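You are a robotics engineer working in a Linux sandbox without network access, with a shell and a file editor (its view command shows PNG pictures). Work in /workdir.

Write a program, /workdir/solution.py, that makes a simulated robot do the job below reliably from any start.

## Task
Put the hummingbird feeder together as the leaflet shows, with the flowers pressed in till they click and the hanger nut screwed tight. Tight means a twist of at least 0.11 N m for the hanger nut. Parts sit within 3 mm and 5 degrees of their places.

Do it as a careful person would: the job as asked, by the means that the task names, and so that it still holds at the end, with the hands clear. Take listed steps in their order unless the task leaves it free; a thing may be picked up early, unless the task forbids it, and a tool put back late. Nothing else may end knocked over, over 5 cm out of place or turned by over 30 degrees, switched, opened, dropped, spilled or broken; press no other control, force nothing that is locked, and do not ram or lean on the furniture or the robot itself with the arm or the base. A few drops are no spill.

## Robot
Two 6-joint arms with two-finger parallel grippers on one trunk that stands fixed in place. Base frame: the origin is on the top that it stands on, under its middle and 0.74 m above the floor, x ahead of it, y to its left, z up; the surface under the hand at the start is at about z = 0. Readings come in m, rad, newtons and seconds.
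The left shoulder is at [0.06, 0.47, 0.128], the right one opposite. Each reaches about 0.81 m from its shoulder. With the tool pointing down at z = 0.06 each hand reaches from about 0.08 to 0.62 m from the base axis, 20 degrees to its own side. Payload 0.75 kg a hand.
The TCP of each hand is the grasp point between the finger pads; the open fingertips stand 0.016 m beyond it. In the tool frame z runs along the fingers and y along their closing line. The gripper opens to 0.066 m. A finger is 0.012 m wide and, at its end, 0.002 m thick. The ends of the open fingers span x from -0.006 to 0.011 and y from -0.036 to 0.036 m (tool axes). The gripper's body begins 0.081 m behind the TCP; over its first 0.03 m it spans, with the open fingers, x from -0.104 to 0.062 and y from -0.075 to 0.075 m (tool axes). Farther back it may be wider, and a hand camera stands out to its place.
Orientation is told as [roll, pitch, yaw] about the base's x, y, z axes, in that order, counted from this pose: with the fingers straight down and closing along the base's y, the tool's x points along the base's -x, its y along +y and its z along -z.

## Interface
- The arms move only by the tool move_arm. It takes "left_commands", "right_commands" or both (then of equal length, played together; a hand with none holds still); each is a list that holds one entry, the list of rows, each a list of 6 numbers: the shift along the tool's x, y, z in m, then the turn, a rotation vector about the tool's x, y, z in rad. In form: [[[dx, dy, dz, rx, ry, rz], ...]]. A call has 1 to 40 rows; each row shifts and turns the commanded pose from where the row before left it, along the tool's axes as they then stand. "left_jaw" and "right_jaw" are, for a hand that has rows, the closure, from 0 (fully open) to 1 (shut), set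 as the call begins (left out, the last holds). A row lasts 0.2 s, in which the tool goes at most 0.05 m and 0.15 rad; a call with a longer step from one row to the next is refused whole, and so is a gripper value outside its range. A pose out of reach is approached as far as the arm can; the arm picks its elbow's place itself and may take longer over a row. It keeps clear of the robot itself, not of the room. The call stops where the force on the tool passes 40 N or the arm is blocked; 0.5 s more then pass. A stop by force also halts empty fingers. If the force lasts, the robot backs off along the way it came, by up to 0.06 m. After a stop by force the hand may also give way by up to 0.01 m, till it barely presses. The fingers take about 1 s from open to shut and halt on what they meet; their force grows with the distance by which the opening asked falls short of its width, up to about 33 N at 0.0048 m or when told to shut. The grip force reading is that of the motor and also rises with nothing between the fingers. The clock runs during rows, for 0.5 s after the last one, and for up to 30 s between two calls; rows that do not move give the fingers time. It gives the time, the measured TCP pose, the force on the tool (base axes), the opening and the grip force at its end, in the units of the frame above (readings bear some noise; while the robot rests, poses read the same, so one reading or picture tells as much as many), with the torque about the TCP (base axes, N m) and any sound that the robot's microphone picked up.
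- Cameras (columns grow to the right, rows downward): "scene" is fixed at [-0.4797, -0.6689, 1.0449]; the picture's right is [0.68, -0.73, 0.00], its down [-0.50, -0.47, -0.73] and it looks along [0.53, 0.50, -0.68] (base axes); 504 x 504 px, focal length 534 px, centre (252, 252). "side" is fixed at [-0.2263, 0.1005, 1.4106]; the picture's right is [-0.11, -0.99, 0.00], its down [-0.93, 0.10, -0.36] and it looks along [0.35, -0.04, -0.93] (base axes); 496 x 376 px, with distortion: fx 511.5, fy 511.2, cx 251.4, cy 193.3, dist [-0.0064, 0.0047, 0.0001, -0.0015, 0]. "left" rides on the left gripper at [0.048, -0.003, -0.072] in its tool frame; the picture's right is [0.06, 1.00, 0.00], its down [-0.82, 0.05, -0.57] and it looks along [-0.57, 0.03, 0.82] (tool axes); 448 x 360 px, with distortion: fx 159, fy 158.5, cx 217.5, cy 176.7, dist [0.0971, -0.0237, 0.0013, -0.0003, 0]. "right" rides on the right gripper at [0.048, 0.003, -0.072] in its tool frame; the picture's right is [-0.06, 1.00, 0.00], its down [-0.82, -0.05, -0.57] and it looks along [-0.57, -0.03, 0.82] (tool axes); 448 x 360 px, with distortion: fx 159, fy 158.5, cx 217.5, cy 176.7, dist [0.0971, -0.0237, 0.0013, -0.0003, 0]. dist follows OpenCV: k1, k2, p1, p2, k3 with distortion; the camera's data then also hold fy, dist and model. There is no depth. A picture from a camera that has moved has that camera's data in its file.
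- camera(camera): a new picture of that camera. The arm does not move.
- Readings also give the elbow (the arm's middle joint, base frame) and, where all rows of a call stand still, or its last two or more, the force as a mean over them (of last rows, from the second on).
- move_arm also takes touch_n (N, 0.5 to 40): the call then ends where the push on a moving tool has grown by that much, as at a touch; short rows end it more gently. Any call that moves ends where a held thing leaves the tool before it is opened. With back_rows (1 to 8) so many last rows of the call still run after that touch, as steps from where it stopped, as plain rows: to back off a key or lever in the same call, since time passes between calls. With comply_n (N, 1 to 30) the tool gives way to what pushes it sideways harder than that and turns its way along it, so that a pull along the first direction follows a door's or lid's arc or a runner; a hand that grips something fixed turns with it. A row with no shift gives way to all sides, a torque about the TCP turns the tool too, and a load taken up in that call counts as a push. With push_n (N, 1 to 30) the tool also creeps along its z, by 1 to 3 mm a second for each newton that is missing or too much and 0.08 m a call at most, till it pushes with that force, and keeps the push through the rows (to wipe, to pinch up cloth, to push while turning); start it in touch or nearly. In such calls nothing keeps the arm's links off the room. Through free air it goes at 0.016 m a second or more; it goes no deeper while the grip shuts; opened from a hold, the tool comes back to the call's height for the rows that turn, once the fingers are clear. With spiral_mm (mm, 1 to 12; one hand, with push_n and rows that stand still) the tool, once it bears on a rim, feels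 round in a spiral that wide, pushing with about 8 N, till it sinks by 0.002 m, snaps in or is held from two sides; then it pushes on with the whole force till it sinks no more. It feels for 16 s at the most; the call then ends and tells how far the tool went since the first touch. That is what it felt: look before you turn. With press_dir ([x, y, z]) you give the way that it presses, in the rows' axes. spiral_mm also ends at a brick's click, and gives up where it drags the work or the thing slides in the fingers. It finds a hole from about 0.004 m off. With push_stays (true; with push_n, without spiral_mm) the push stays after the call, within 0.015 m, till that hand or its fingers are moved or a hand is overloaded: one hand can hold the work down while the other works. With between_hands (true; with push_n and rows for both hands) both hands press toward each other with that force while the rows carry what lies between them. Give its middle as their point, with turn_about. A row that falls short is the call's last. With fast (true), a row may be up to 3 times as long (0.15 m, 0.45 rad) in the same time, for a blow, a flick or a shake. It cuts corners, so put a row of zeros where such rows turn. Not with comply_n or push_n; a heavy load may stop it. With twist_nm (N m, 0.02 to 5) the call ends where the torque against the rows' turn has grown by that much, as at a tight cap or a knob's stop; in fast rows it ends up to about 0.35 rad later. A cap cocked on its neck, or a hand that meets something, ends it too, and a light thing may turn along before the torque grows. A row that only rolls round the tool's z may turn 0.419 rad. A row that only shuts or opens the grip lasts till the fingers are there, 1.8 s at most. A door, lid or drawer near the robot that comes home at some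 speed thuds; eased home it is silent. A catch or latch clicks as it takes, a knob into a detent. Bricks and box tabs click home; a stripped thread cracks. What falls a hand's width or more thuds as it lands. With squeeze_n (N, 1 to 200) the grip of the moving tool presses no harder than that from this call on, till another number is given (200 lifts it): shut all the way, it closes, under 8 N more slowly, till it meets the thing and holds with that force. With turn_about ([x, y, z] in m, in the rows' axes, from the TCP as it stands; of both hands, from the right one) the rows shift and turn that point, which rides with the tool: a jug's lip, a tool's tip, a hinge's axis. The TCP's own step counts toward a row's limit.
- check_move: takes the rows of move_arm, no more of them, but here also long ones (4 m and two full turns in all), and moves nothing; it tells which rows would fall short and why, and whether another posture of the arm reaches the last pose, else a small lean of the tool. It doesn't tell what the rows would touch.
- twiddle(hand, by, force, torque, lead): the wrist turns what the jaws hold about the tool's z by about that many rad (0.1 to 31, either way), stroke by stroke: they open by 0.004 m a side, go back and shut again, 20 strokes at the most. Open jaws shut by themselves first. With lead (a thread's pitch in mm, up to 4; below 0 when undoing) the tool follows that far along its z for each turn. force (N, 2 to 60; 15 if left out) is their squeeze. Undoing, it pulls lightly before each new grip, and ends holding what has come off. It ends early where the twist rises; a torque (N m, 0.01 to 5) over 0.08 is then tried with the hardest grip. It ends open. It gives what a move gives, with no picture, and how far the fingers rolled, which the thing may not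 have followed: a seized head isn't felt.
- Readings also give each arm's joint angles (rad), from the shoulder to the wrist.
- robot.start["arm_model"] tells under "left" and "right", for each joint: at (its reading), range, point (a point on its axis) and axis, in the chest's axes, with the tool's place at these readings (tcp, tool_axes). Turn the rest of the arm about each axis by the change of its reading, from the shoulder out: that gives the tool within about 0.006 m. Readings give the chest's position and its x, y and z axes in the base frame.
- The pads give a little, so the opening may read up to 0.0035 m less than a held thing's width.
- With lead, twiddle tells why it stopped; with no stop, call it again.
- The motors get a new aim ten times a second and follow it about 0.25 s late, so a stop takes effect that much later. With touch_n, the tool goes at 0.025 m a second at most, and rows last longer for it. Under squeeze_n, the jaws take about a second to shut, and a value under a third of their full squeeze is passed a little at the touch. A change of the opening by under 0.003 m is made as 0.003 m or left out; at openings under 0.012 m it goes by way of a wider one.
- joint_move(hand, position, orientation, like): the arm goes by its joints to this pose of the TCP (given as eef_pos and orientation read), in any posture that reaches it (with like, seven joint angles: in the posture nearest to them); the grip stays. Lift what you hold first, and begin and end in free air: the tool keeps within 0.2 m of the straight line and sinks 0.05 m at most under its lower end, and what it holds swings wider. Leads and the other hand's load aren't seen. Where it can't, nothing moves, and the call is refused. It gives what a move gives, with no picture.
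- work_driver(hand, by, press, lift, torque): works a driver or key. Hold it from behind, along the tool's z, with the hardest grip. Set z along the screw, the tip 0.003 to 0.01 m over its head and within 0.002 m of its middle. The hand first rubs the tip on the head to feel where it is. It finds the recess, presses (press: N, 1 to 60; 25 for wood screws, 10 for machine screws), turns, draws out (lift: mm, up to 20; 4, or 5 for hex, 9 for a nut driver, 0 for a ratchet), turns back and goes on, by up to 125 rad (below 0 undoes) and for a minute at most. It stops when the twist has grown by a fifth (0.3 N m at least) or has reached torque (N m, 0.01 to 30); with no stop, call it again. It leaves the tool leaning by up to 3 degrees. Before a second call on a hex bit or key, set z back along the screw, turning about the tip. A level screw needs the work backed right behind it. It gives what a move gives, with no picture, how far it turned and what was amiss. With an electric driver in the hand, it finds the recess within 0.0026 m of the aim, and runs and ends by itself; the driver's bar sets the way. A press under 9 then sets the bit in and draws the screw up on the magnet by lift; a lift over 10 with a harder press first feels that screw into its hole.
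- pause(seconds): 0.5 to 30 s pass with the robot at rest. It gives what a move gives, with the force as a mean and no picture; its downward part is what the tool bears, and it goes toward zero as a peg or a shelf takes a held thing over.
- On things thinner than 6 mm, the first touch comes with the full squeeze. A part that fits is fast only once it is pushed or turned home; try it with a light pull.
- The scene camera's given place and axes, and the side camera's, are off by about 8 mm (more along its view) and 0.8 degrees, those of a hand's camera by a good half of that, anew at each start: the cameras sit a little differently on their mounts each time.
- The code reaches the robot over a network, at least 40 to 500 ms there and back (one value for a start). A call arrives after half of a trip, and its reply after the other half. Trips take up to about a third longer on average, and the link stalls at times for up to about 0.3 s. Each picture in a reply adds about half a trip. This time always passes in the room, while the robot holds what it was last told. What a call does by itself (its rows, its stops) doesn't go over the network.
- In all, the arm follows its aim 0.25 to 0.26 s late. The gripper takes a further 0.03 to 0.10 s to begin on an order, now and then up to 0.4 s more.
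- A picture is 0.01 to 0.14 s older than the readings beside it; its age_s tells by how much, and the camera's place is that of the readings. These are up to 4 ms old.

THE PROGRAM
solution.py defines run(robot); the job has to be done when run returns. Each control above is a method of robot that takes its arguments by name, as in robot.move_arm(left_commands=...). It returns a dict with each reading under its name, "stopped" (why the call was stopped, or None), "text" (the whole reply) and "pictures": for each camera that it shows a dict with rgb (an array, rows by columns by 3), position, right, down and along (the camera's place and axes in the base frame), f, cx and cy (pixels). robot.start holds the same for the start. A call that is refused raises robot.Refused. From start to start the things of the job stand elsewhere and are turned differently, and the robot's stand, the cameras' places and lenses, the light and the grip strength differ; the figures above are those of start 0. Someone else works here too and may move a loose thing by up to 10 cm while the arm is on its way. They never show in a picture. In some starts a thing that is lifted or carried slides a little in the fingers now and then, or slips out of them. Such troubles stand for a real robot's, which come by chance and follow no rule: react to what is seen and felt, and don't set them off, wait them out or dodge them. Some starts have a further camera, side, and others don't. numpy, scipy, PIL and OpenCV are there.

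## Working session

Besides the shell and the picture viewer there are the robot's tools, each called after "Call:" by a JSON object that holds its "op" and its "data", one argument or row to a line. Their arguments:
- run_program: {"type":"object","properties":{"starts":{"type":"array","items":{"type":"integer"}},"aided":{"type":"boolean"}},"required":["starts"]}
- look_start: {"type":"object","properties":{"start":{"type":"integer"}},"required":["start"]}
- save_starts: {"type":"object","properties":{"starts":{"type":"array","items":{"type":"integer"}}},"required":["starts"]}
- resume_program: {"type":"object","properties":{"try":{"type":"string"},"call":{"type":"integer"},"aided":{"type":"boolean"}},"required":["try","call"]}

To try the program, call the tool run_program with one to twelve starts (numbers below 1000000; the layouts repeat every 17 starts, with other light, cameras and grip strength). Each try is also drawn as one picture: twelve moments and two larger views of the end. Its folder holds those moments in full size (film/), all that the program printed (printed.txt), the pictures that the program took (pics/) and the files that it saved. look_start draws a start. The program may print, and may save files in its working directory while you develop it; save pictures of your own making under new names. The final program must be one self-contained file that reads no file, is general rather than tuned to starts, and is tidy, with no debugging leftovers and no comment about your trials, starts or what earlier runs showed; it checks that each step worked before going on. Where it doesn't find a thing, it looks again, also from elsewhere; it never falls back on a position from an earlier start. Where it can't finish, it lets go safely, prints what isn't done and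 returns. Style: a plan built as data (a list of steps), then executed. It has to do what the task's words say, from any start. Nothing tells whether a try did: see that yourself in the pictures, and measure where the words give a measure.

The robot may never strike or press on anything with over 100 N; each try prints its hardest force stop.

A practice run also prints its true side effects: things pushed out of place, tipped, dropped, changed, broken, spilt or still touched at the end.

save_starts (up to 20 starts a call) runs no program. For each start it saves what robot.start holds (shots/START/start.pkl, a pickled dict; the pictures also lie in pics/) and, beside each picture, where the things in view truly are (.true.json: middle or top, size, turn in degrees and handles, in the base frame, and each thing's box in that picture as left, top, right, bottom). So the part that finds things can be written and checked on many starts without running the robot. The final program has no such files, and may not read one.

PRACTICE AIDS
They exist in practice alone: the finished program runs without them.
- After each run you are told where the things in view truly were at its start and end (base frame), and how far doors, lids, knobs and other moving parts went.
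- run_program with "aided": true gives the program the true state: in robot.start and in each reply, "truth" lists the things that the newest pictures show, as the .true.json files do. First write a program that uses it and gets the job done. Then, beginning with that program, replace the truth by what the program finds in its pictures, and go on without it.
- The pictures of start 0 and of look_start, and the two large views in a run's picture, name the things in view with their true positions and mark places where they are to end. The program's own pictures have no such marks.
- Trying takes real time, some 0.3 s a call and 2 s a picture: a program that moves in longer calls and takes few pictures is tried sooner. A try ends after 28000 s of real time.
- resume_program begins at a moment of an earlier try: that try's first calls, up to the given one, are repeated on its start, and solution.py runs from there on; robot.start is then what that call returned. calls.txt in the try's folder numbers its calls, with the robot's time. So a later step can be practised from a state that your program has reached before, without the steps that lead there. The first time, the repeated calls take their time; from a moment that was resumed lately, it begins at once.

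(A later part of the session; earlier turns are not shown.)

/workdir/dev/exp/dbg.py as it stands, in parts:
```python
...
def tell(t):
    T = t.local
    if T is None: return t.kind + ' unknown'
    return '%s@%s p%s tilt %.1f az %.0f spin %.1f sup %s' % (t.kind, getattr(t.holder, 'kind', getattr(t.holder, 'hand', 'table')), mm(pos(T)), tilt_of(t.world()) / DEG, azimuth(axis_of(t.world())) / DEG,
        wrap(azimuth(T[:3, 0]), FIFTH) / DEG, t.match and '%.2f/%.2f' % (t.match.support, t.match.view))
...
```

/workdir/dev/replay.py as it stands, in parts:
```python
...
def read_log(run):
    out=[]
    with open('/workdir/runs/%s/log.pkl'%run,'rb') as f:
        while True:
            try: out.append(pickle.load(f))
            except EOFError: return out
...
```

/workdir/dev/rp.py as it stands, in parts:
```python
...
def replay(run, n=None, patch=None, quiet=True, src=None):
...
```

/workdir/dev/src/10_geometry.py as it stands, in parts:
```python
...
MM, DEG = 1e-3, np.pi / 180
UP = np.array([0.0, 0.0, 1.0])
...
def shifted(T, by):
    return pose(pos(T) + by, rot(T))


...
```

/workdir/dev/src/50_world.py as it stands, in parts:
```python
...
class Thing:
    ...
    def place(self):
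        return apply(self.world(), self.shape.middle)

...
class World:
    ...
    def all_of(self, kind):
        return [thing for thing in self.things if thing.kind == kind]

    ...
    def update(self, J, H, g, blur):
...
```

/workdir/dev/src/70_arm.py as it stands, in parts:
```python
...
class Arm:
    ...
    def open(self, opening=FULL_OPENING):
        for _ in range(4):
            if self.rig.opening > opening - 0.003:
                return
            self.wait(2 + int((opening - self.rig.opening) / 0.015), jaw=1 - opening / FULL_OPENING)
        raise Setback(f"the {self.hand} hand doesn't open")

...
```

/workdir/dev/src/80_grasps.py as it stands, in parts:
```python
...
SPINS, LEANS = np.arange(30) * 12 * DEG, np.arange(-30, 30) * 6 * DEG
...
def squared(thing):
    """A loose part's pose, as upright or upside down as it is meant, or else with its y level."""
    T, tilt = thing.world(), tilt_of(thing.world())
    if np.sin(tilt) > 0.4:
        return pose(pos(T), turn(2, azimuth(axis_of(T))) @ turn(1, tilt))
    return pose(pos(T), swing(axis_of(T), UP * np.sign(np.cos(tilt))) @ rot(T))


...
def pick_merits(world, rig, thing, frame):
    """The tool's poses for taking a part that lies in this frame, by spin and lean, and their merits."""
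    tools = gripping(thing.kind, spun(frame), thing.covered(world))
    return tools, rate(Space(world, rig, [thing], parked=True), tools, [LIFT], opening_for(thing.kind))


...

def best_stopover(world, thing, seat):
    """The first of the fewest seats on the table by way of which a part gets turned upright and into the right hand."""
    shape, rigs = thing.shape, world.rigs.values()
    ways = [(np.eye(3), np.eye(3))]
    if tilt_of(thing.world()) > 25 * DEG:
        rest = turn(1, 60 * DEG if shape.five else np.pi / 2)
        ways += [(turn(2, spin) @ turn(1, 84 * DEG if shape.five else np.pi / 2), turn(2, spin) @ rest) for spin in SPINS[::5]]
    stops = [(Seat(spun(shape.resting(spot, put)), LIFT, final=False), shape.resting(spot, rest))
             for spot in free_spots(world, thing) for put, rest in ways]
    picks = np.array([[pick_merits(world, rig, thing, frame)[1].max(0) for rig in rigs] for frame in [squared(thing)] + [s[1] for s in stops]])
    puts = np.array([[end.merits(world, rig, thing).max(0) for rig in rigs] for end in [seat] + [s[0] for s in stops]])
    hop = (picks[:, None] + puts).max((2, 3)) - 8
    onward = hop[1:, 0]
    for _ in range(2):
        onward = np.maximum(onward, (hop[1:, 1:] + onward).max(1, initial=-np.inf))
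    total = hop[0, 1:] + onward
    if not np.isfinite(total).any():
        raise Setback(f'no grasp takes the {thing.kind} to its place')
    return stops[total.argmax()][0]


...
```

View /workdir/runs/026_start2/v0107_right.jpg

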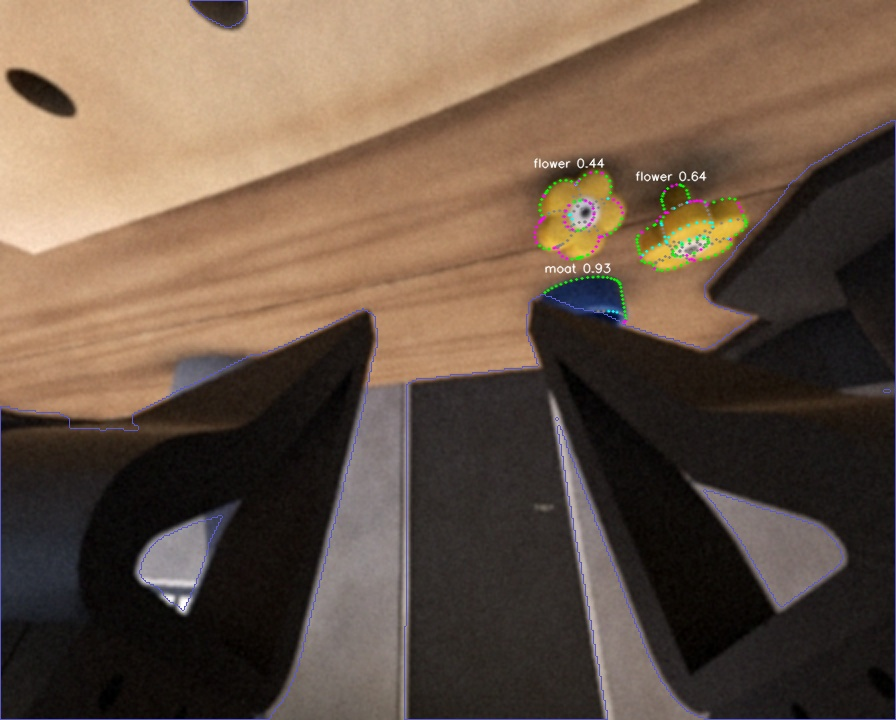

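```bash
cd /workdir/dev && cat src/60_space.py src/75_survey.py src/45_match.py
```

```text
# ---------------------------------------------------------------- free space

TIP_Z, FULL_OPENING = 0.016, 0.066
FINGER_ENDS = np.array([[-0.002, 0, TIP_Z], [0.010, 0, TIP_Z]])
FAR = 0.06
PARKED = np.array([-0.25, -0.75, 1.9, 0.0, 1.5, 0.0])


def block(xs, ys, zs, radius):
    return np.array([(*at, radius) for at in product(xs, ys, zs)]) * MM


BODY = np.concatenate([
    block([-17, 17], np.linspace(-60, 60, 7), [-98], 19), block([44], [-14, 14], [-88, -108], 19),
    block([-45, -68, -88], [-8, 8], [-110, -125], 19), block([0], [0], [-130, -160, -195], 40)])


def finger_balls(opening):
    """Balls (x, y, z, radius) in the tool's frame that fill the wedge-shaped fingers."""
    balls = []
    for z in (14.5, 10, 5, -1, -8, -16, -25, -36, -48, -61, -73):
        back = 16 - z
        r = 1 + 0.17 * back
        balls += [(x, side * (opening / 2 / MM + r), z, r) for side in (-1, 1)
                  for x in np.linspace(-4 - 0.2 * back + r, 10.5 + 0.26 * back - r, 3)]
    return np.array(balls) * MM


def link_balls(points):
    """Balls along the upper arm and the forearm, in the base frame."""
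    share = np.linspace(0, 1, 9)[:, None]
    shoulder, elbow, wrist = (points[..., k:k + 1, :] for k in (1, 2, 3))
    return np.concatenate([shoulder + share * (elbow - shoulder), elbow + share * (wrist - elbow)], -2), np.repeat([0.06, 0.04], 9)


def filling(shape):
    """Small balls that fill a part."""
    step = 0.011
    X = np.array(list(product(*[np.arange(-7, 8) * step] * 2, np.arange(0.004, shape.height, step))))
    X = np.r_[X[shape.distance(X) < 0.004], shape.hull[::2]]
    return np.c_[X, np.maximum(-shape.distance(X), 0) - np.maximum(shape.distance(X), 0)]


class Fixture:
    """A box or a wedge that stands on the table and is to be left alone; its front leans back by the given angle."""

    def __init__(self, T, depth, width, height, lean=0.0):
        self.T, self.half, self.lean = T, np.array([depth, width, height]) / 2, lean

    def distance(self, P):
        X = apply(inv(self.T), P)
        out = np.abs(X - self.half * UP) - self.half
        front = X[..., 2] * np.sin(self.lean) - (X[..., 0] + self.half[0]) * np.cos(self.lean)
        return np.maximum(np.linalg.norm(np.maximum(out, 0), axis=-1) + np.minimum(out.max(-1), 0), front)

    def outline(self):
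        X = np.array(list(product(*[np.linspace(-1, 1, 5)] * 2, [0, 1, 2]))) * self.half
        return apply(self.T, np.c_[np.maximum(X[:, 0], X[:, 2] * np.tan(self.lean) - self.half[0]), X[:, 1:]])


class Space:
    """What one arm has to keep clear of."""

    def __init__(self, world, rig, without=(), parked=False):
        self.rig, self.fixtures = rig, list(world.fixtures.values())
        self.bases = [r.shoulder for r in world.rigs.values()]
        self.things = [(t.shape, t.world()) for t in world.known() if not t.rides(rig) and t not in without]
        other = next(r for r in world.rigs.values() if r is not rig)
        points, _, T = other.chain(PARKED * mirror(other.hand) if parked else other.q)
        hand = np.r_[BODY, finger_balls(other.opening)]
        links, radii = link_balls(points)
        self.other = np.c_[np.r_[links, apply(T, hand[:, :3])], np.r_[radii, hand[:, 3]] + 0.012]

    def gap(self, P, table=True):
        """Distance of points from the nearest obstacle, up to FAR; the table and the cover's plate may be left out."""
        flat = P.reshape(-1, 3)
        gap = np.minimum(flat[:, 2] if table else 1.0, np.minimum(0.76 - flat[:, 0], FAR + 0.06))
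        for centre, radius, top in [(np.zeros(3), 0.06, 0.2)] + [(base, 0.105, 0.03) for base in self.bases]:
            gap = np.minimum(gap, np.maximum(np.hypot(*(flat - centre).T[:2]) - radius, flat[:, 2] - top))
        for fixture in self.fixtures:
            gap = np.minimum(gap, fixture.distance(flat))
        for shape, T in self.things:
            near = np.nonzero(((flat - apply(T, shape.middle)) ** 2).sum(1) < (shape.size + GRID_REACH) ** 2)[0]
            X = apply(inv(T), flat[near])
            over_plate = (X[:, 2] > PLATE - 0.002) & (shape is SHAPES['cover'] and T[2, 2] > 0 and not table)
            gap[near] = np.minimum(gap[near], np.where(over_plate, COLLAR.distance(X), shape.distance(X)))
        low, high = self.other[:, :3].min(0) - 0.13, self.other[:, :3].max(0) + 0.13
        near = np.nonzero(((flat > low) & (flat < high)).all(1))[0]
        if len(near):
            gap[near] = np.minimum(gap[near], (cdist(flat[near], self.other[:, :3]) - self.other[:, 3]).min(1))
        return gap.reshape(P.shape[:-1])

    def room(self, T, balls, table=True):
        """The least gap around some balls that ride on these poses."""
        return np.minimum((self.gap(apply(T, balls[:, :3]), table) - balls[:, 3]).min(-1), FAR)

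    def arm_room(self, q):
        """The least gap around the arm and the gripper's body, the arm's own upper part included."""
        points, _, T = self.rig.chain(q)
        links, radii = link_balls(points)
        own = np.linalg.norm(apply(T, np.r_[BODY[::3, :3], [[0, 0, 0]]])[..., None, :] - links[..., None, :7, :], axis=-1) - 0.075
        return np.minimum.reduce([self.room(T, BODY), (self.gap(links[..., 6:, :]) - radii[6:]).min(-1), own.min((-1, -2))])

    def clearance(self, q, balls):
        """The least gap at these joint angles; balls are the fingers and the load."""
        return np.minimum(self.arm_room(q), self.room(self.rig.chain(q)[2], balls))


def in_range(q, margin=0.0):
    return ((q > JOINT_LOW + margin) & (q < JOINT_HIGH - margin)).all(-1)


def between(a, b, step):
    return np.linspace(a, b, int(np.abs((b - a) * JOINT_LEVERS).sum() / step) + 2)


def find_route(space, start, goal, balls):
    """Joint angles to pass through from start to goal: a shortest path whose legs are checked only when tried."""
    ends = np.array([start, goal])
    margin = min(0.022, space.clearance(ends, balls).min() - 0.002)
    rng = np.random.default_rng(0)
    for scatter, count in ((0, 0), (0.25, 60), (0.7, 250)):
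        tools = space.rig.chain(between(start, goal, 0.25))[2]
        raised = [space.rig.joints_for(shifted(tools, UP * lift - np.r_[(pos(tools[0]) - space.rig.shoulder)[:2], 0] * back))
                  for lift in (0.04, 0.09, 0.16, 0.24) for back in (0, 0.25)]
        nodes = np.concatenate(raised)
        nodes[:, [3, 5]] = np.tile(between(start, goal, 0.25)[:, [3, 5]], (len(raised), 1))
        nodes = np.r_[nodes, nodes[rng.integers(len(nodes), size=count)] + rng.normal(0, scatter, (count, 6))]
        nodes = nodes[in_range(nodes)]
        nodes = np.r_[ends, nodes[space.clearance(nodes, balls) > 0.028]] if len(nodes) else ends
        cost, checked = cdist(nodes * JOINT_LEVERS, nodes * JOINT_LEVERS) + 0.03, set()
        for _ in range(250):
            length, before = dijkstra(cost, indices=1, return_predecessors=True)
            if np.isinf(length[0]):
                break
            path = [0]
            while path[-1] != 1:
                path.append(before[path[-1]])
            for a, b in zip(path, path[1:]):
                if (a, b) not in checked:
                    leg = between(nodes[a], nodes[b], 0.02)
                    from_ends = cdist(leg * JOINT_LEVERS, ends * JOINT_LEVERS).min(1)
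                    if (space.clearance(leg, balls) < np.minimum(margin + 0.12 * from_ends, 0.024)).any():
                        cost[a, b] = cost[b, a] = np.inf
                        break
                    checked.add((a, b))
            else:
                return nodes[path]
    return None


# ---------------------------------------------------------------- looking round

# Poses of the right hand (x, y, z in m; yaw, pitch, roll in degrees), mirrored for the left.
SURVEY = [(0.30, -0.10, 0.27, 25, 0, 0), (0.24, -0.13, 0.26, 150, 10, 15), (0.17, -0.27, 0.24, 185, 5, -10),
          (0.27, -0.43, 0.24, 95, 20, 25), (0.40, -0.40, 0.25, 15, 0, -20), (0.42, -0.27, 0.27, -60, 25, 20),
          (0.30, -0.22, 0.25, -95, 30, 0), (0.33, -0.24, 0.25, 40, -10, 20)]
CELL = 0.003
RACK, LEAFLET, LEAFLET_LEAN = (0.056, 0.226, 0.022), (0.193, 0.42, 0.265), 23 * DEG


def survey_joints(rig):
    side = 1 if rig.hand == 'right' else -1
    x, y, z, yaw, pitch, roll = np.array(SURVEY).T
    R = turn(2, side * yaw * DEG) @ turn(0, side * roll * DEG) @ tool_axes(0, pitch * DEG)
    return solve_joints(rig.shoulder, pose(np.c_[x, side * y, z], R))


def level_grid(low, high, step, z=0.0):
    return np.stack(np.meshgrid(*(np.arange(a, b, step) for a, b in zip(low, high)), [z], indexing='ij'), -1)[:, :, 0]


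def top_view(world, views, z):
    """The points of a level plane, and how pale they look on the whole where no part stands."""
    P = level_grid(TABLE_LOW, TABLE_HIGH, CELL, z)
    total, weights = np.zeros((2,) + P.shape[:2])
    for camera, picture in views:
        C = apply(inv(camera), P)
        uv = picture.lens.project(C)
        weight = picture.free(uv) / (C * C).sum(-1)
        total, weights = total + weight * sample(np.float32(ramp(picture.pale, 0, 0.2)), uv), weights + weight
    for place, radius in [(t.place(), t.shape.radius + 0.006) for t in world.known()] + [(np.zeros(3), 0.07)]:
        total[np.linalg.norm((P - place)[..., :2], axis=-1) < radius] = 0
    return P, np.float32(total / (weights + 1e-9))


def best_patch(P, pale, size, yaws, open_behind=False):
    """The pose at which a pale rectangle stands out best from what is round it, and how well it does."""
    offsets, found = level_grid([-0.252] * 2, [0.2535] * 2, CELL), []
    for yaw in yaws:
        X = offsets @ turn(2, yaw)
        beyond = np.abs(X[..., :2]) - np.array(size[:2]) / 2
        out = beyond.max(-1)
        inside, ring = out < 0, (out > 0.004) & (out < 0.022) & ~(open_behind & (X[..., 0] > 0))
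        sides, ends = ring & (beyond[..., 1] < 0), ring & (beyond[..., 0] < 0)
        score = cv2.filter2D(pale, -1, np.float32(inside / inside.sum() - 0.75 * sides / sides.sum() - 0.25 * ends / ends.sum()))
        found.append((score.max(), pose(P.reshape(-1, 3)[score.argmax()] * [1, 1, 0], turn(2, yaw))))
    return max(found, key=lambda item: item[0])


def find_fixtures(world, views):
    """Finds the leaflet by its foot and the rack by its top."""
    score, T = best_patch(*top_view(world, views, 0.0), (0.03, LEAFLET[1]), np.arange(-40, 41, 1.5) * DEG, open_behind=True)
    if score > 0.15:
        world.fixtures['leaflet'] = Fixture(T @ pose([LEAFLET[0] / 2 - 0.015, 0, 0]), *LEAFLET, LEAFLET_LEAN)
    P, pale = top_view(world, views, RACK[2])
    for fixture in world.fixtures.values():
        pale[fixture.distance(P) < 0.03] = 0
    score, T = best_patch(P, pale, RACK, np.arange(-90, 90, 2) * DEG)
    if score > 0.15:
        world.fixtures['rack'] = Fixture(T, *RACK)
class Match:
    """A shape fitted to a picture's edges, from a guess of its pose in the camera's frame and that guess's covariance.

    `x` is the nudge of the guess that fits best; `H` and `g` are the picture's evidence on it in information form.
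    `support` is the share of the outline that was found, `view` the share that could be seen at all.
    """

    def __init__(self, picture, shape, guess, prior, others=()):
        self.picture, self.shape, self.guess, self.prior, self.others = picture, shape, guess, prior, others
        self.x, self.H, self.g = np.zeros(6), np.zeros((6, 6)), np.zeros(6)
        self.support = self.spin_support = self.view = self.count = 0
        self.pixel = np.linalg.norm(apply(guess, shape.middle)) / picture.lens.focal[0]

    @property
    def pose(self):
        return nudged(self.guess, self.x)

    def lay_out(self):
        """Picks the edge points that the camera should see; false if they are too few."""
        T, lens = self.pose, self.picture.lens
        X, side, kind, hue, spun = self.shape.edges(pos(inv(T)), lens.focal[0])
        telling = kind <= HOLE
        if telling.sum() < 6:
            return False
        C = apply(T, X)
        keep = self.picture.free(lens.project(C))
        depth = np.linalg.norm(C, axis=1)
        beside = unit(C + side @ rot(T).T * (1.5 * depth / lens.focal[0])[:, None])
        for other, at in self.others:
            near = keep & (np.linalg.norm(np.cross(beside, apply(at, other.middle)), axis=1) < other.size)
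            if near.any():
                hit = other.cast(pos(inv(at)), beside[near] @ rot(at))
                keep[near] = hit > depth[near] - 3 * MM - 3 * self.pixel
                alike = np.isfinite(hit) & ((other.colour == self.shape.colour) | (self.shape.colour == CLEAR))
                kind[near] = np.where(alike & (kind[near] == OUTLINE), STEP, kind[near])
        self.view = keep[telling].mean()
        self.points, self.side, self.kind, self.hue, self.spun = (v[keep] for v in (X, side, kind, hue, spun))
        self.count = (self.kind <= HOLE).sum()
        return self.count >= 8

    def linearise(self):
        T, lens = self.pose, self.picture.lens
        C, side = apply(T, self.points), self.side @ rot(T).T
        slopes = lens.slopes(C)
        normal = unit((slopes @ np.cross(side, C)[..., None])[:, ::-1, 0] * [1, -1])
        pull = (normal[:, None] @ slopes)[:, 0]
        sign = np.sign((pull * side).sum(1))[:, None]
        self.uv, self.normal = lens.project(C), normal * sign
        self.J = np.c_[pull, np.cross(C - pos(T), pull)] * sign

    def slide(self):
        """Finds the shape's colour by sliding its outline about; gives what is left of the covariance."""
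        centre = apply(self.pose, self.shape.middle)
        slope = self.picture.lens.slopes(centre)
        J = np.c_[slope, np.cross(centre - pos(self.pose), slope)]
        S = J @ self.prior @ J.T + np.eye(2)
        reach = min(3.2 * np.sqrt(np.linalg.eigvalsh(S)[1]), 70)
        pick = np.nonzero((self.kind == OUTLINE) & (self.hue == self.shape.colour) & (self.hue != MIRROR))[0]
        if reach < 5 or len(pick) < 8:
            return self.prior
        pick = pick[::len(pick) // 70 + 1]
        step = max(reach / 24, 1)
        shifts = np.dstack(np.meshgrid(*[np.arange(-reach, reach, step)] * 2)).reshape(-1, 2)
        unlikely = (shifts @ np.linalg.inv(S) * shifts).sum(1)
        shifts, unlikely = shifts[unlikely < 11], unlikely[unlikely < 11]
        colour = cv2.GaussianBlur(self.picture.maps[self.shape.colour], (0, 0), 0.5 * step + 0.3)
        at, across = self.uv[pick] + shifts[:, None], self.normal[pick] * (1 + 0.5 * step)
        score = ((sample(colour, at - across) - sample(colour, at + across)) * self.picture.free(at)).mean(1)
        gain = self.prior @ J.T @ np.linalg.inv(S)
        self.x = gain @ shifts[np.argmax(score - 0.008 * unlikely)]
        return self.prior - gain @ J @ self.prior

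    def measure(self, reach):
        self.linearise()
        self.offset, self.clear = self.picture.find_edges(self.uv, self.normal, self.kind, self.hue, reach)
        found = (self.clear > 0.25) & (np.abs(self.offset) < np.clip(0.7 * MM / self.pixel, 0.9, 1.5))
        self.support = found[self.kind <= HOLE].mean()
        self.spin_support = found[self.spun].sum() / max(self.spun.sum(), 8)

    def solve(self, reach):
        """One robust step; two further unknowns take up the blur's swelling of outlines and holes."""
        A = np.c_[self.J, self.kind == OUTLINE, self.kind == HOLE]
        target, rest = self.offset + self.J @ self.x, self.offset
        trust = self.clear * np.where(self.kind <= HOLE, 1, 0.5) * min(1, 60 / len(A)) / 0.4 ** 2
        for scale in (reach, 0.4 * reach, 0.25 * reach):
            weight = trust / (1 + (rest / scale) ** 2)
            H, g = A.T @ (A * weight[:, None]) + np.diag([0] * 6 + [16, 8]), A.T @ (weight * target)
            share = H[:6, 6:] @ np.linalg.inv(H[6:, 6:])
            self.H, self.g = H[:6, :6] - share @ H[6:, :6], g[:6] - share @ g[6:]
            self.x = self.prior @ np.linalg.solve(self.H @ self.prior + np.eye(6), self.g)
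            rest = target - A @ np.r_[self.x, np.linalg.solve(H[6:, 6:], g[6:] - H[6:, :6] @ self.x)]

    def fit(self):
        if not self.lay_out():
            return self
        self.linearise()
        left = self.slide()
        reach = int(np.clip(2.5 * np.sqrt((self.J @ left * self.J).sum(1).mean()) + 1, 2, 9))
        for k, now in enumerate([r for r in (9, 6, 4, 3) if r <= reach + 1] + [2, 2]):
            if k % 2 == 0 and self.x.any() and not self.lay_out():
                self.support = 0
                return self
            self.measure(now)
            self.solve(now)
        self.measure(2)
        return self

    def spin(self):
        """The turn about its own axis at which a fivefold shape's features lie best."""
        def score(angle):
            trial = Match(self.picture, self.shape, self.pose @ pose(R=turn(2, angle)), self.prior, self.others)
            if not trial.lay_out():
                return 0
            trial.measure(4)
            return (trial.clear * np.exp(-(trial.offset / 2.5) ** 2))[trial.spun].sum() / max(trial.spun.sum(), 8)

        return max(np.arange(-FIFTH / 2, FIFTH / 2, FIFTH / (16 if self.shape.radius > 0.03 else 6)), key=score)

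    def renumber(self, like):
        """Turns the guess of a fivefold shape by as many fifths as bring it nearest to another pose."""
        fifths = np.round(azimuth((inv(self.guess) @ like)[:3, 0]) / FIFTH)
        self.guess = self.guess @ pose(R=turn(2, fifths * FIFTH))

    def filled(self):
        """How well the fitted shape and its colour cover each other, from 0 to 1."""
        T, lens, shape = self.pose, self.picture.lens, self.shape
        centre = apply(T, shape.middle)
        steps = np.linspace(-1, 1, 22) * min(shape.size, 1.3 * shape.radius if shape.five else 1)
        rays = unit(centre + np.dstack(np.meshgrid(steps, steps)).reshape(-1, 2) @ facing(centre)[:, :2].T)
        rays = rays[self.picture.free(lens.project(rays))]
        if not len(rays):
            return 0
        colour = sample(self.picture.maps[shape.colour], lens.project(rays)) > 0.25
        body = allowed = np.isfinite(shape.cast(pos(inv(T)), rays @ rot(T)))
        if len(shape.loose):
            loop = apply(T, UP * shape.loose[:, 1].mean())
            allowed = body | (np.linalg.norm(np.cross(rays, loop), axis=1) < shape.loose[:, 0].max() + self.pixel)
        stray = (colour & ~allowed).sum()
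        return min(1.0, 1.25 * (colour & body).sum() / max(body.sum() + 1.5 * stray, 1))

    def judged(self):
        return self.support * self.filled() if self.view > 0.45 else 0

    def blur(self):
        """Covariance of what the shape's model leaves open, however sharp the picture."""
        centre = apply(self.pose, self.shape.middle)
        across = 0.1 * MM + 0.1 * self.pixel
        return spread([across, across, across + 0.003 * np.linalg.norm(centre)], 2 * across / self.shape.radius, facing(centre))
```

```bash
cd /workdir/dev && cat src/40_picture.py src/31_shapes.py; cat rp.py build.py; cd ../runs; for s in 0 3 4; do python3 - <<EOF
import sys; sys.path.insert(0,'/workdir/dev')
from replay import read_log
L = read_log('026_start$s') if False else None
EOF
done; cat ../dev/replay.py | head -40; free -m
```

```text
# ---------------------------------------------------------------- pictures

TABLE_LOW, TABLE_HIGH = np.array([-0.08, -0.62]), np.array([0.7, 0.62])


def ramp(x, low, high):
    return np.clip((x - low) / np.subtract(high, low, dtype=np.float32), 0, 1)


def sample(image, uv):
    flat = np.ascontiguousarray(uv, np.float32).reshape(-1, uv.shape[-2], 2)
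    out = cv2.remap(image, flat, None, cv2.INTER_LINEAR, borderMode=cv2.BORDER_REPLICATE)
    return out.reshape(uv.shape[:-1] + image.shape[2:])


def disc(size):
    return cv2.getStructuringElement(cv2.MORPH_ELLIPSE, (size, size))


def on_table(P):
    return ((P[..., :2] > TABLE_LOW) & (P[..., :2] < TABLE_HIGH)).all(-1)


def at_height(camera, rays, z):
    """Where rays in the camera's frame meet a level plane; those that miss it land far off."""
    rays = rays @ rot(camera).T
    return pos(camera) + rays * ((z - pos(camera)[2]) / np.minimum(rays[..., 2:], -1e-3))


def told_pose(data):
    return pose(data['position'], Rotation.from_matrix(np.array([data['right'], data['down'], data['along']]).T).as_matrix())


class Lens:
    """A camera's optics, and the table's tint as that camera renders it."""

    def __init__(self, data):
        self.size = np.array(data['rgb'].shape[1::-1])
        self.focal = np.array([data['f'], data.get('fy', data['f'])], float)
        self.centre = np.array([data['cx'], data['cy']], float)
        self.dist = np.array(data.get('dist', np.zeros(5)), float)
        self.grid = self.rays(np.dstack(np.meshgrid(*(np.arange(0, n, 4) for n in self.size))))
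        self.tints = []

    def project(self, X):
        """Pixels of points in the camera's frame; those outside the lens's field land far off."""
        x, y = (np.clip(X[..., k] / np.maximum(X[..., 2], 1e-6), -9, 9) for k in (0, 1))
        r2 = np.minimum(x * x + y * y, 3.6)
        k1, k2, p1, p2, k3 = self.dist
        gain = 1 + r2 * (k1 + r2 * (k2 + r2 * k3))
        bent = np.stack([x * gain + 2 * p1 * x * y + p2 * (r2 + 2 * x * x), y * gain + p1 * (r2 + 2 * y * y) + 2 * p2 * x * y], -1)
        return bent * self.focal + self.centre

    def slopes(self, X):
        """How the pixels move with the points."""
        return np.stack([self.project(X + step) - self.project(X - step) for step in np.eye(3) * 1e-5], -1) / 2e-5

    def rays(self, uv):
        uv = np.asarray(uv, float)
        flat = np.concatenate([(uv - self.centre) / self.focal, np.ones(uv.shape[:-1] + (1,))], -1)
        for _ in range(10):
            flat[..., :2] += 0.85 * (uv - self.project(flat)) / self.focal
        return unit(flat)

    def inside(self, uv, margin=3):
        return ((uv >= margin) & (uv <= self.size - 1 - margin)).all(-1)


class Picture:
    """A picture with a map for each part colour, judged against the table's, and a map of what the robot hides."""

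    def __init__(self, rgb, lens, camera):
        self.rgb, self.lens = rgb.astype(np.float32), lens
        soft = cv2.GaussianBlur(self.rgb, (0, 0), 0.6)
        wood = self.wood(soft, camera)
        r, g, b = np.moveaxis(np.log(soft * (np.mean(wood) / wood) + 0.07 * np.mean(wood)), -1, 0).astype(np.float32)
        warm, gold = r - g, g - b
        self.light = np.log(soft.mean(-1) / np.mean(wood) + 0.02).astype(np.float32)
        self.pale, self.rust = -gold - warm, warm - 0.25 * self.light
        lit = ramp(self.light, -2.2, -1.5)
        self.maps = {
            RED: ramp(warm, 0.12, 0.5) * ramp(warm - gold, 0.1, 0.5) * lit,
            YELLOW: ramp(gold, 0.12, 0.5) * ramp(gold - warm, 0.05, 0.4) * lit,
            BRASS: ramp(gold, 0.08, 0.38) * ramp(gold + 0.5 * warm, 0.05, 0.3) * ramp(gold - 0.3 * warm, 0.0, 0.15) * lit,
            GREEN: ramp(-warm, 0.2, 0.45) * ramp(gold - 0.6 * warm, -0.02, 0.18) * lit,
            BLUE: ramp(-warm, 0.2, 0.45) * ramp(-gold, 0.35, 0.65),
            WHITE: ramp(self.pale, 0.15, 0.4) * ramp(self.light, -0.35, 0.1) * ramp(warm, -0.6, -0.45),
            CLEAR: ramp(self.pale, 0.05, 0.35) * ramp(self.light, -0.45, -0.05) * ramp(warm, -0.6, -0.45),
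            MIRROR: np.ones_like(warm),
        }
        self.blocked = self.robot_mask()

    def wood(self, soft, camera):
        pixels = soft[::4, ::4][on_table(at_height(camera, self.lens.grid, 0.0))]
        pixels = pixels[(pixels.max(1) > 70) & (pixels.max(1) < 250)]
        tint = -np.diff(np.log(pixels + 1), axis=1)
        usual = np.median(self.lens.tints, 0) if self.lens.tints else np.array([0.22, 0.33])
        for window in (0.12, 0.08) if self.lens.tints else (0.3, 0.15, 0.08):
            alike = (np.abs(tint - usual) < window).all(1)
            if alike.sum() < 300:
                return 130 * np.exp([usual[0], 0, -usual[1]])
            usual = np.median(tint[alike], 0)
        self.lens.tints.append(usual)
        return np.median(pixels[alike, 1]) * np.exp([usual[0], 0, -usual[1]])

    def robot_mask(self):
        """The robot is what is dark, without colour and reaches in from the picture's border."""
        r, g, b = np.moveaxis(cv2.GaussianBlur(self.rgb, (0, 0), 1.0), -1, 0)
        dark = (np.maximum.reduce([r, g, b]) < 64) & (b < 1.6 * r + 7) & (g < 1.35 * r + 7) & (r < 1.6 * g + 7) & (g < 2 * b + 7)
        labels = cv2.connectedComponents(cv2.morphologyEx(dark.astype(np.uint8), cv2.MORPH_OPEN, disc(5)))[1]
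        rim = np.r_[labels[0], labels[-1], labels[:, 0], labels[:, -1]]
        return cv2.dilate(np.isin(labels, rim[rim > 0]).astype(np.uint8), disc(7)).astype(np.float32)

    def toned(self, colour, where):
        """Whether a patch as a whole has the colour's tone: yellow or brass, clear plastic or pale wood."""
        rust, pale, light = (np.median(values[where]) for values in (self.rust, self.pale, self.light))
        return {YELLOW: rust < 0.1, BRASS: rust > 0.07, CLEAR: pale > 0.25, WHITE: pale > 0.27 and light > 0.25}.get(colour, True)

    def free(self, uv):
        return self.lens.inside(uv) & (sample(self.blocked, uv) < 0.3)

    def find_edges(self, uv, normal, kind, hue, reach):
        """How far along each normal the picture's edge lies, and how clear it is (0 where none is found)."""
        steps = np.arange(-2 * reach - 6, 2 * reach + 6.5) / 2
        line = uv[:, None] + normal[:, None] * steps[:, None]
        side = normal[:, None, ::-1] * [0.8, -0.8]
        colour = (sample(self.rgb, line) + sample(self.rgb, line + side) + sample(self.rgb, line - side)) / 3
        slope = colour[:, 2:] - colour[:, :-2]
        strength = np.linalg.norm(slope, axis=-1)[:, 3:-3]
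        contrast = strength / (np.linalg.norm(colour[:, 4:-4], axis=-1) + 40)
        inner, outer = np.zeros((2,) + strength.shape)
        for h in np.unique(hue):
            score = sample(self.maps[h], line[hue == h])
            inner[hue == h] = np.maximum.reduce([score[:, :-8], score[:, 1:-7], score[:, 2:-6]])
            outer[hue == h] = np.minimum(score[:, 7:-1], score[:, 8:])
        gate = np.select([((kind == OUTLINE) & (hue != MIRROR))[:, None], kind[:, None] == HOLE],
                         [ramp(inner - outer, 0.1, 0.6), (slope.sum(-1)[:, 3:-3] > 0) * ramp(outer, 0.05, 0.4)],
                         ramp(inner, 0.15, 0.5))
        steps = steps[5:-5]
        peak = (strength[:, 1:-1] >= strength[:, :-2]) & (strength[:, 1:-1] > strength[:, 2:])
        merit = (gate * ramp(contrast, 0.015, 0.14) * (1 + contrast))[:, 1:-1] * peak
        best = np.argmax(merit * np.exp(-0.5 * (steps / (0.6 * reach + 0.5)) ** 2), 1)
        rows = np.arange(len(uv))
        before, at, after = (strength[rows, best + k] for k in range(3))
        offset = steps[best] + np.clip(0.25 * (before - after) / np.minimum(before - 2 * at + after, -1e-6), -0.25, 0.25)
        return offset, np.minimum(merit[rows, best], 1) * self.free(uv + normal * offset[:, None])


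AXIS = (0, 0)
NUT_BODY = [(0, 0), (13.8, 0), (13.9, 15.6), (12, 18.5), (0, 18.5)]
SHAPES = {
    'basin': Shape(RED, [
        (AXIS, [(0, 0), (66, 0), (67.4, 2.5), (67.7, 27.2), (64, 27), (64, 4), (7.7, 4), (7.7, 20), (5.5, 23), (0, 23)], RED),
        (AXIS, hoop(89.8, 17.1, 3.1), RED),
        (AXIS, [(0, 23), (2.8, 23), (2.8, 193.6), (2, 194.8), (0, 194.8)], BRASS)],
        bars=[(*a, 17.2, *b, 17.2, 2.9) for a, b in zip(fivefold(71), fivefold(84))], rests=[0], five=True),
    'cover': Shape(RED, [
        (AXIS, [(3.85, 7.3), (58, 7.3), (58, 0), (63, 0), (63, 7.3), (68.7, 7.3), (68.5, 12.5), (28.1, 13), (27.8, 26.6),
                (26.2, 27), (26.2, 13), (3.85, 13)], RED)],
        marks=[(c, 4.25, 13, HOLE, RED) for c in fivefold(48)] + [(AXIS, 3.85, 13, HOLE, RED)], rests=[0, 180], five=True),
    'tube': Shape(CLEAR, [(AXIS, [(22, 0), (24.7, 0), (25.1, 85.2), (22, 85.2)], CLEAR)], rests=[0, 90]),
    'stopper': Shape(WHITE, [(AXIS, [(3.65, 0), (21.5, 0), (21.5, 7.5), (27, 7.5), (27.05, 17), (3.65, 17)], WHITE)],
                     marks=[(AXIS, 3.65, 17, HOLE, WHITE)], rests=[0, 180]),
    'shade': Shape(GREEN, [
        (AXIS, [(3.65, 7), (12, 7), (12, 15), (75.1, 0.6), (75.1, 3.1), (45, 13.6), (13.6, 21.5), (13.7, 41.1), (3.65, 41.1)],
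         GREEN)],
        marks=[(AXIS, 3.65, 41.1, HOLE, GREEN)], rests=[0]),
    'moat': Shape(BLUE, [
        (AXIS, [(3.65, 0), (21.2, 0), (21.9, 19.3), (19, 19.3), (19, 3), (7.4, 3), (7.7, 22.1), (3.65, 22.1)], BLUE)],
        marks=[(AXIS, 3.65, 22.1, HOLE, BLUE)], rests=[0, 90, 180]),
    'flower': Shape(YELLOW, [(c, [(0, 16.4), (5.65, 16.4), (5.78, 24.6), (0, 24.6)], YELLOW) for c in fivefold(8)] + [
        (AXIS, [(0, 0), (2.5, 0), (3.5, 1.8), (3.5, 12), (7.2, 12), (7.3, 16.6), (5, 24.5), (0, 24.5)], YELLOW)],
        marks=[(AXIS, 4.7, 25, OUTLINE, WHITE)], rests=[0, 60, 180, 90], five=True),
    'nut': Shape(BRASS, [(AXIS, NUT_BODY, BRASS)], loose=[(0, 18), (7, 20), (10, 27), (7, 35), (0, 37)], rests=[90, 0]),
}
# Off the table the nut mirrors what is round it, so that only its edges tell.
SHINY_NUT = Shape(MIRROR, [(AXIS, NUT_BODY, MIRROR)], marks=[(AXIS, *rim, OUTLINE, MIRROR) for rim in NUT_BODY[2:4]],
                  loose=[(0, 21), (5, 24), (5, 31), (0, 34)])
PLATE = 0.013
COLLAR = Shape(RED, [(AXIS, [(26.2, 0), (28.6, 0), (28.6, 27), (26.2, 27)], RED)])
"""rp.py RUN: helper: replays a run's own program offline with hooks; use replay(run, n, patch=fn(G))."""
import sys, os, io, contextlib
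from replay import *
def replay(run, n=None, patch=None, quiet=True, src=None):
    src=src or open('/workdir/runs/%s/solution.py'%run).read()
    G={'__name__':'sol'}; exec(compile(src,'sol','exec'),G)
    if quiet: G['print']=lambda *a,**k: None
    if patch: patch(G)
    R=Replay(run)
    if n: R.L=R.L[:n+1]
    try: G['run'](R)
    except BaseException as e:
        tb=e.__traceback__; J=None
        while tb:
            for v in tb.tb_frame.f_locals.values():
                if type(v).__name__=='Job': J=v
            tb=tb.tb_next
        print('stopped:',repr(e),R.i)
        if not isinstance(e,SystemExit):
            import traceback; traceback.print_exc()
        return G,J,R
    return G,None,R
import sys, glob, base64
parts=[open(f).read() for f in sorted(glob.glob('/workdir/dev/src/*.py'))]
text=''.join(p.rstrip('\n')+('\n\n' if i==0 else '\n\n\n') for i,p in enumerate(parts)).rstrip('\n')+'\n'
if len(sys.argv)>1:
    text+='\n\n'+open('/workdir/dev/rec.py').read()+open('/workdir/dev/viz.py').read()
    if len(sys.argv)>2: text+='\nBLOB = base64.b64decode(%r)\n'%base64.b64encode(open(sys.argv[2],'rb').read())
    else: text+='\nBLOB = None\n'
    text+=open('/workdir/dev/exp/dbg.py').read()+open('/workdir/dev/exp/%s.py'%sys.argv[1]).read()
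compile(text,'solution.py','exec')
open('/workdir/solution.py','w').write(text); print(len(text.splitlines()),'lines')
import pickle
def read_log(run):
    out=[]
    with open('/workdir/runs/%s/log.pkl'%run,'rb') as f:
        while True:
            try: out.append(pickle.load(f))
            except EOFError: return out
class Replay:
    replay=True
    class Refused(Exception): pass
    def __init__(s,run): s.L=read_log(run); s.start=s.L[0][2]; s.i=0
    def __getattr__(s,name):
        def call(**kw):
            s.i+=1
            if s.i>=len(s.L): raise SystemExit('log ends')
            n,k,r=s.L[s.i]
            if n!=name: raise SystemExit('diverged at %d: %s vs %s'%(s.i,name,n))
            if isinstance(r,str): raise s.Refused(r)
            return r
        return call
               total        used        free      shared  buff/cache   available
Mem:            3984         289        3773          13          91        3695
Swap:              0           0           0
```

```bash
cd /workdir/dev && cat rec.py | head -60; cat > t24.py <<'EOF'
import sys
from replay import *
for s in (0,3,4):
    L=read_log('026_start%d'%s)
    import re
    print(s,[(i,l) for i,(n,k,r) in enumerate(L) if isinstance(r,dict) and 'text' in r for l in r['text'].splitlines() if 'hear' in l.lower() or 'stopp' in l.lower() or 'left the' in l.lower()][:30])
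EOF
python3 t24.py; cat at.py; tail -5 ../runs/026_start2/calls.txt | cut -c1-200
```

```text
import pickle, time, traceback, base64, zlib, io
np.set_printoptions(precision=4, suppress=True, linewidth=220)
class Recorder:
    def __init__(s, robot):
        s.robot, s.start, s.Refused, s.n = robot, robot.start, robot.Refused, 0
        s.file = None if type(robot).__name__ == 'Replay' else open('log.pkl', 'wb'); s.log(('start', {}, robot.start)); s.truth = robot.start.get('truth'); s.last = robot.start
    def log(s, item):
        if s.file: pickle.dump(item, s.file); s.file.flush()
    def __getattr__(s, name):
        def call(**kw):
            try: r = getattr(s.robot, name)(**kw)
            except s.Refused as e:
                print('REFUSED', name, e); s.log((name, kw, str(e))); raise
            s.n += 1; s.log((name, kw, r))
            s.truth = r.get('truth')
            if name != 'camera': s.last = r
            odd = [l for l in r['text'].splitlines() if not l.startswith(('time', 'left_', 'right_', 'chest', 'left joints allow', 'right joints allow'))]
            if name != 'camera' and (odd or r['stopped']): note('  t=%s %s %s %s' % (r.get('time'), name, r['stopped'], odd))
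            return r
        return call
class Pk(pickle.Pickler):
    def persistent_id(s, o):
        if isinstance(o, Shape): return next(k for k, v in SHAPES.items() if v is o)
        if isinstance(o, (Match, Picture)): return 'none'
        if isinstance(o, Recorder): return 'robot'
        if isinstance(o, np.ndarray) and o.size > 20000: return 'none'
        if isinstance(o, type) and o.__name__ in ('World','Rig','Thing','Lens','Fixture','Arm','Job','Grasp'): return 'class:' + o.__name__
def freeze(state):
    f = io.BytesIO(); Pk(f).dump(state); return zlib.compress(f.getvalue())
def thaw(blob, robot):
    u = pickle.Unpickler(io.BytesIO(zlib.decompress(blob)))
    u.persistent_load = lambda k: None if k == 'none' else robot if k == 'robot' else globals()[k[6:]] if k.startswith('class:') else SHAPES[k]
    state = u.load()
    for rig in state.world.rigs.values(): rig.lens.grid = rig.lens.rays(np.dstack(np.meshgrid(*(np.arange(0, n, 4) for n in rig.lens.size))))
    return state
def checkpoint(robot, state, name):
    print('CHECKPOINT', name, 'call', robot.n, 't', robot.last.get('time'))
    if robot.file: open('cp_%s.bin' % name, 'wb').write(freeze(state))
0 [(124, 'heard: snap'), (155, 'heard: snap'), (186, 'heard: snap'), (238, 'heard: snap'), (288, 'stopped in row 3 (right hand): the force on the tool passed its limit at 42 N (the readings are from after the stop); the commanded pose is now the measured one'), (305, 'heard: snap')]
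3 [(156, 'heard: snap'), (188, 'heard: snap'), (215, 'heard: snap'), (269, 'heard: snap'), (318, 'heard: snap')]
4 [(122, 'heard: snap'), (154, 'heard: snap'), (185, 'heard: snap'), (214, 'heard: snap'), (246, 'heard: snap'), (646, 'stopped in row 1 (left hand): the held thing left the tool; the commanded pose is now the measured one')]
"""at.py RUN N : replays a run's own program offline and freezes its state after call N (the run's own numbering)."""
import sys, os, io, contextlib
from replay import *
def state_at(run, n, quiet=True):
    src=open('/workdir/runs/%s/solution.py'%run).read()
    src=src.replace("            self.aim = part[-1].copy()\n            if not self.take(self.robot.move_arm(**options)):","            reply = self.robot.move_arm(**options)\n            self.aim = part[-1].copy()\n            if not self.take(reply):")
    G={'__name__':'sol'}; exec(compile(src,'sol','exec'),G)
    R=Replay(run); R.L=R.L[:n+1]
    try:
        with contextlib.redirect_stdout(io.StringIO() if quiet else sys.stdout): G['run'](R)
    except BaseException as e:
        tb=e.__traceback__; J=None
        while tb:
            for v in tb.tb_frame.f_locals.values():
                if type(v).__name__=='Job': J=v
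            tb=tb.tb_next
        print('stopped:',repr(e),R.i)
        return G,J
if __name__=='__main__':
    G,J=state_at(sys.argv[1],int(sys.argv[2]))
    open('/workdir/dev/cp.bin','wb').write(G['freeze'](J))
104 193.4 s move_arm
105 201.5 s move_arm
106 202.3 s move_arm
107 202.4 s camera
108 240.5 s move_arm
```

View /workdir/runs/026_start2/film.png

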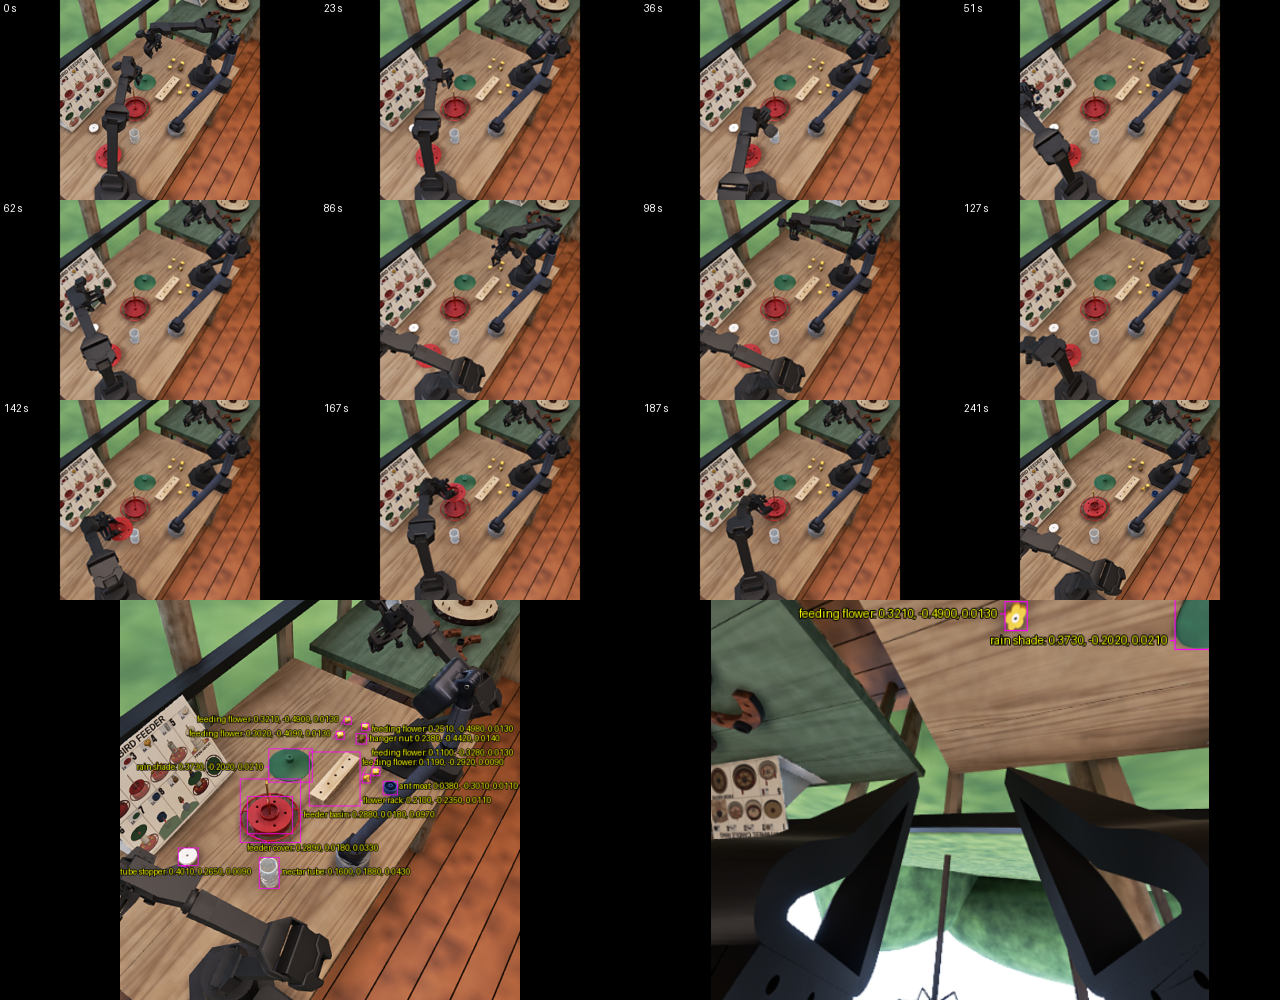

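```bash
cd /workdir/dev && cat > t25.py <<'EOF'
from rp import *
import time
def patch(G):
    def stop(*a): raise SystemExit('here')
    G['_bs']=G['best_stopover']; G['best_stopover']=stop
G,J,R=replay('026_start2',107,patch)
open('cp2.bin','wb').write(G['freeze'](J))
globals().update(G); W=J.world
for t in W.things: print(tell(t), t.misses)
f=min(W.all_of('flower'),key=lambda t:np.linalg.norm(t.place()-[0.119,-0.292,0]))
for drop in ([],['flower'],['flower','moat']):
    for t in W.things:
        if t is not f and t.kind in drop: t.local=shifted(t.local,UP*5)
    for h,rig in W.rigs.items():
        tools,m=pick_merits(W,rig,f,squared(f)); print(drop,h,[(int(SPINS[i]/DEG+.5),int(round(LEANS[j]/DEG)),round(m[i,j],1)) for i,j in zip(*np.nonzero(np.isfinite(m)))])
EOF
python3 t25.py
```

```text
#56 STEP find the parts True t 118.1 real 9 cpu 9
#59 look left w65.9 co0.93 MISS  
#59 APPROACH cover@table p[225.6 342.2  -0.2] tilt 0.0 az -29 spin -21.2 sup 0.93/0.88 TRUE [219, 345, 14] foot 0.0 tilt 0 left pitch 42 final True q [ 0.01  0.03  2.35 -0.49  1.34 -0.59]
#66 look left w56.0 co0.88 tu0.90 MISS  cover@left p[-12.8   0.6  28.7] tilt 0.5 az -132 spin -33.1 sup 0.88/0.71 TRUE [217, 347, 54] foot 0.039 tilt 1
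#71 look left w56.0 ba0.92 co0.80 MISS  cover@left p[-12.8   0.7  29. ] tilt 0.5 az -120 spin -33.0 sup 0.80/0.74 TRUE [187, 191, 139] foot 0.125 tilt 1
#75 look left w56.0 co0.84 sh0.99 st0.82 MISS  cover@left p[-13.    0.7  29. ] tilt 0.2 az 46 spin -33.0 sup 0.84/0.72 TRUE [289, 18, 219] foot 0.206 tilt 0
#79 ENTER cover rim 167.6: 2 pecks -0.9 0.1 -9.4 | -1.4 -0.1 -14.3
#90 ENTER cover rim 149.6: 3 pecks 0.7 -1.3 0.4 | -1.5 -0.4 -6.6 | -0.7 -0.4 -11.7
#99 ENTER cover rim 7.3: 2 pecks 0.2 0.9 -7.7 | 1.0 -0.4 -8.4
#103 look left w65.9 ba0.84 co0.90 sh0.96 MISS  
#103 LEFT cover@basin p[ 1.   0.1 18.8] tilt 0.2 az -60 spin -17.5 sup 0.90/0.79 TRUE [289, 18, 33] foot 0.019 tilt 0
#103 STEP put the cover on the basin True t 186.7 real 2 cpu 3
#107 look right w48.0 mo0.94 fl0.70 fl0.90 MISS  
stopped: SystemExit('here') 107
```

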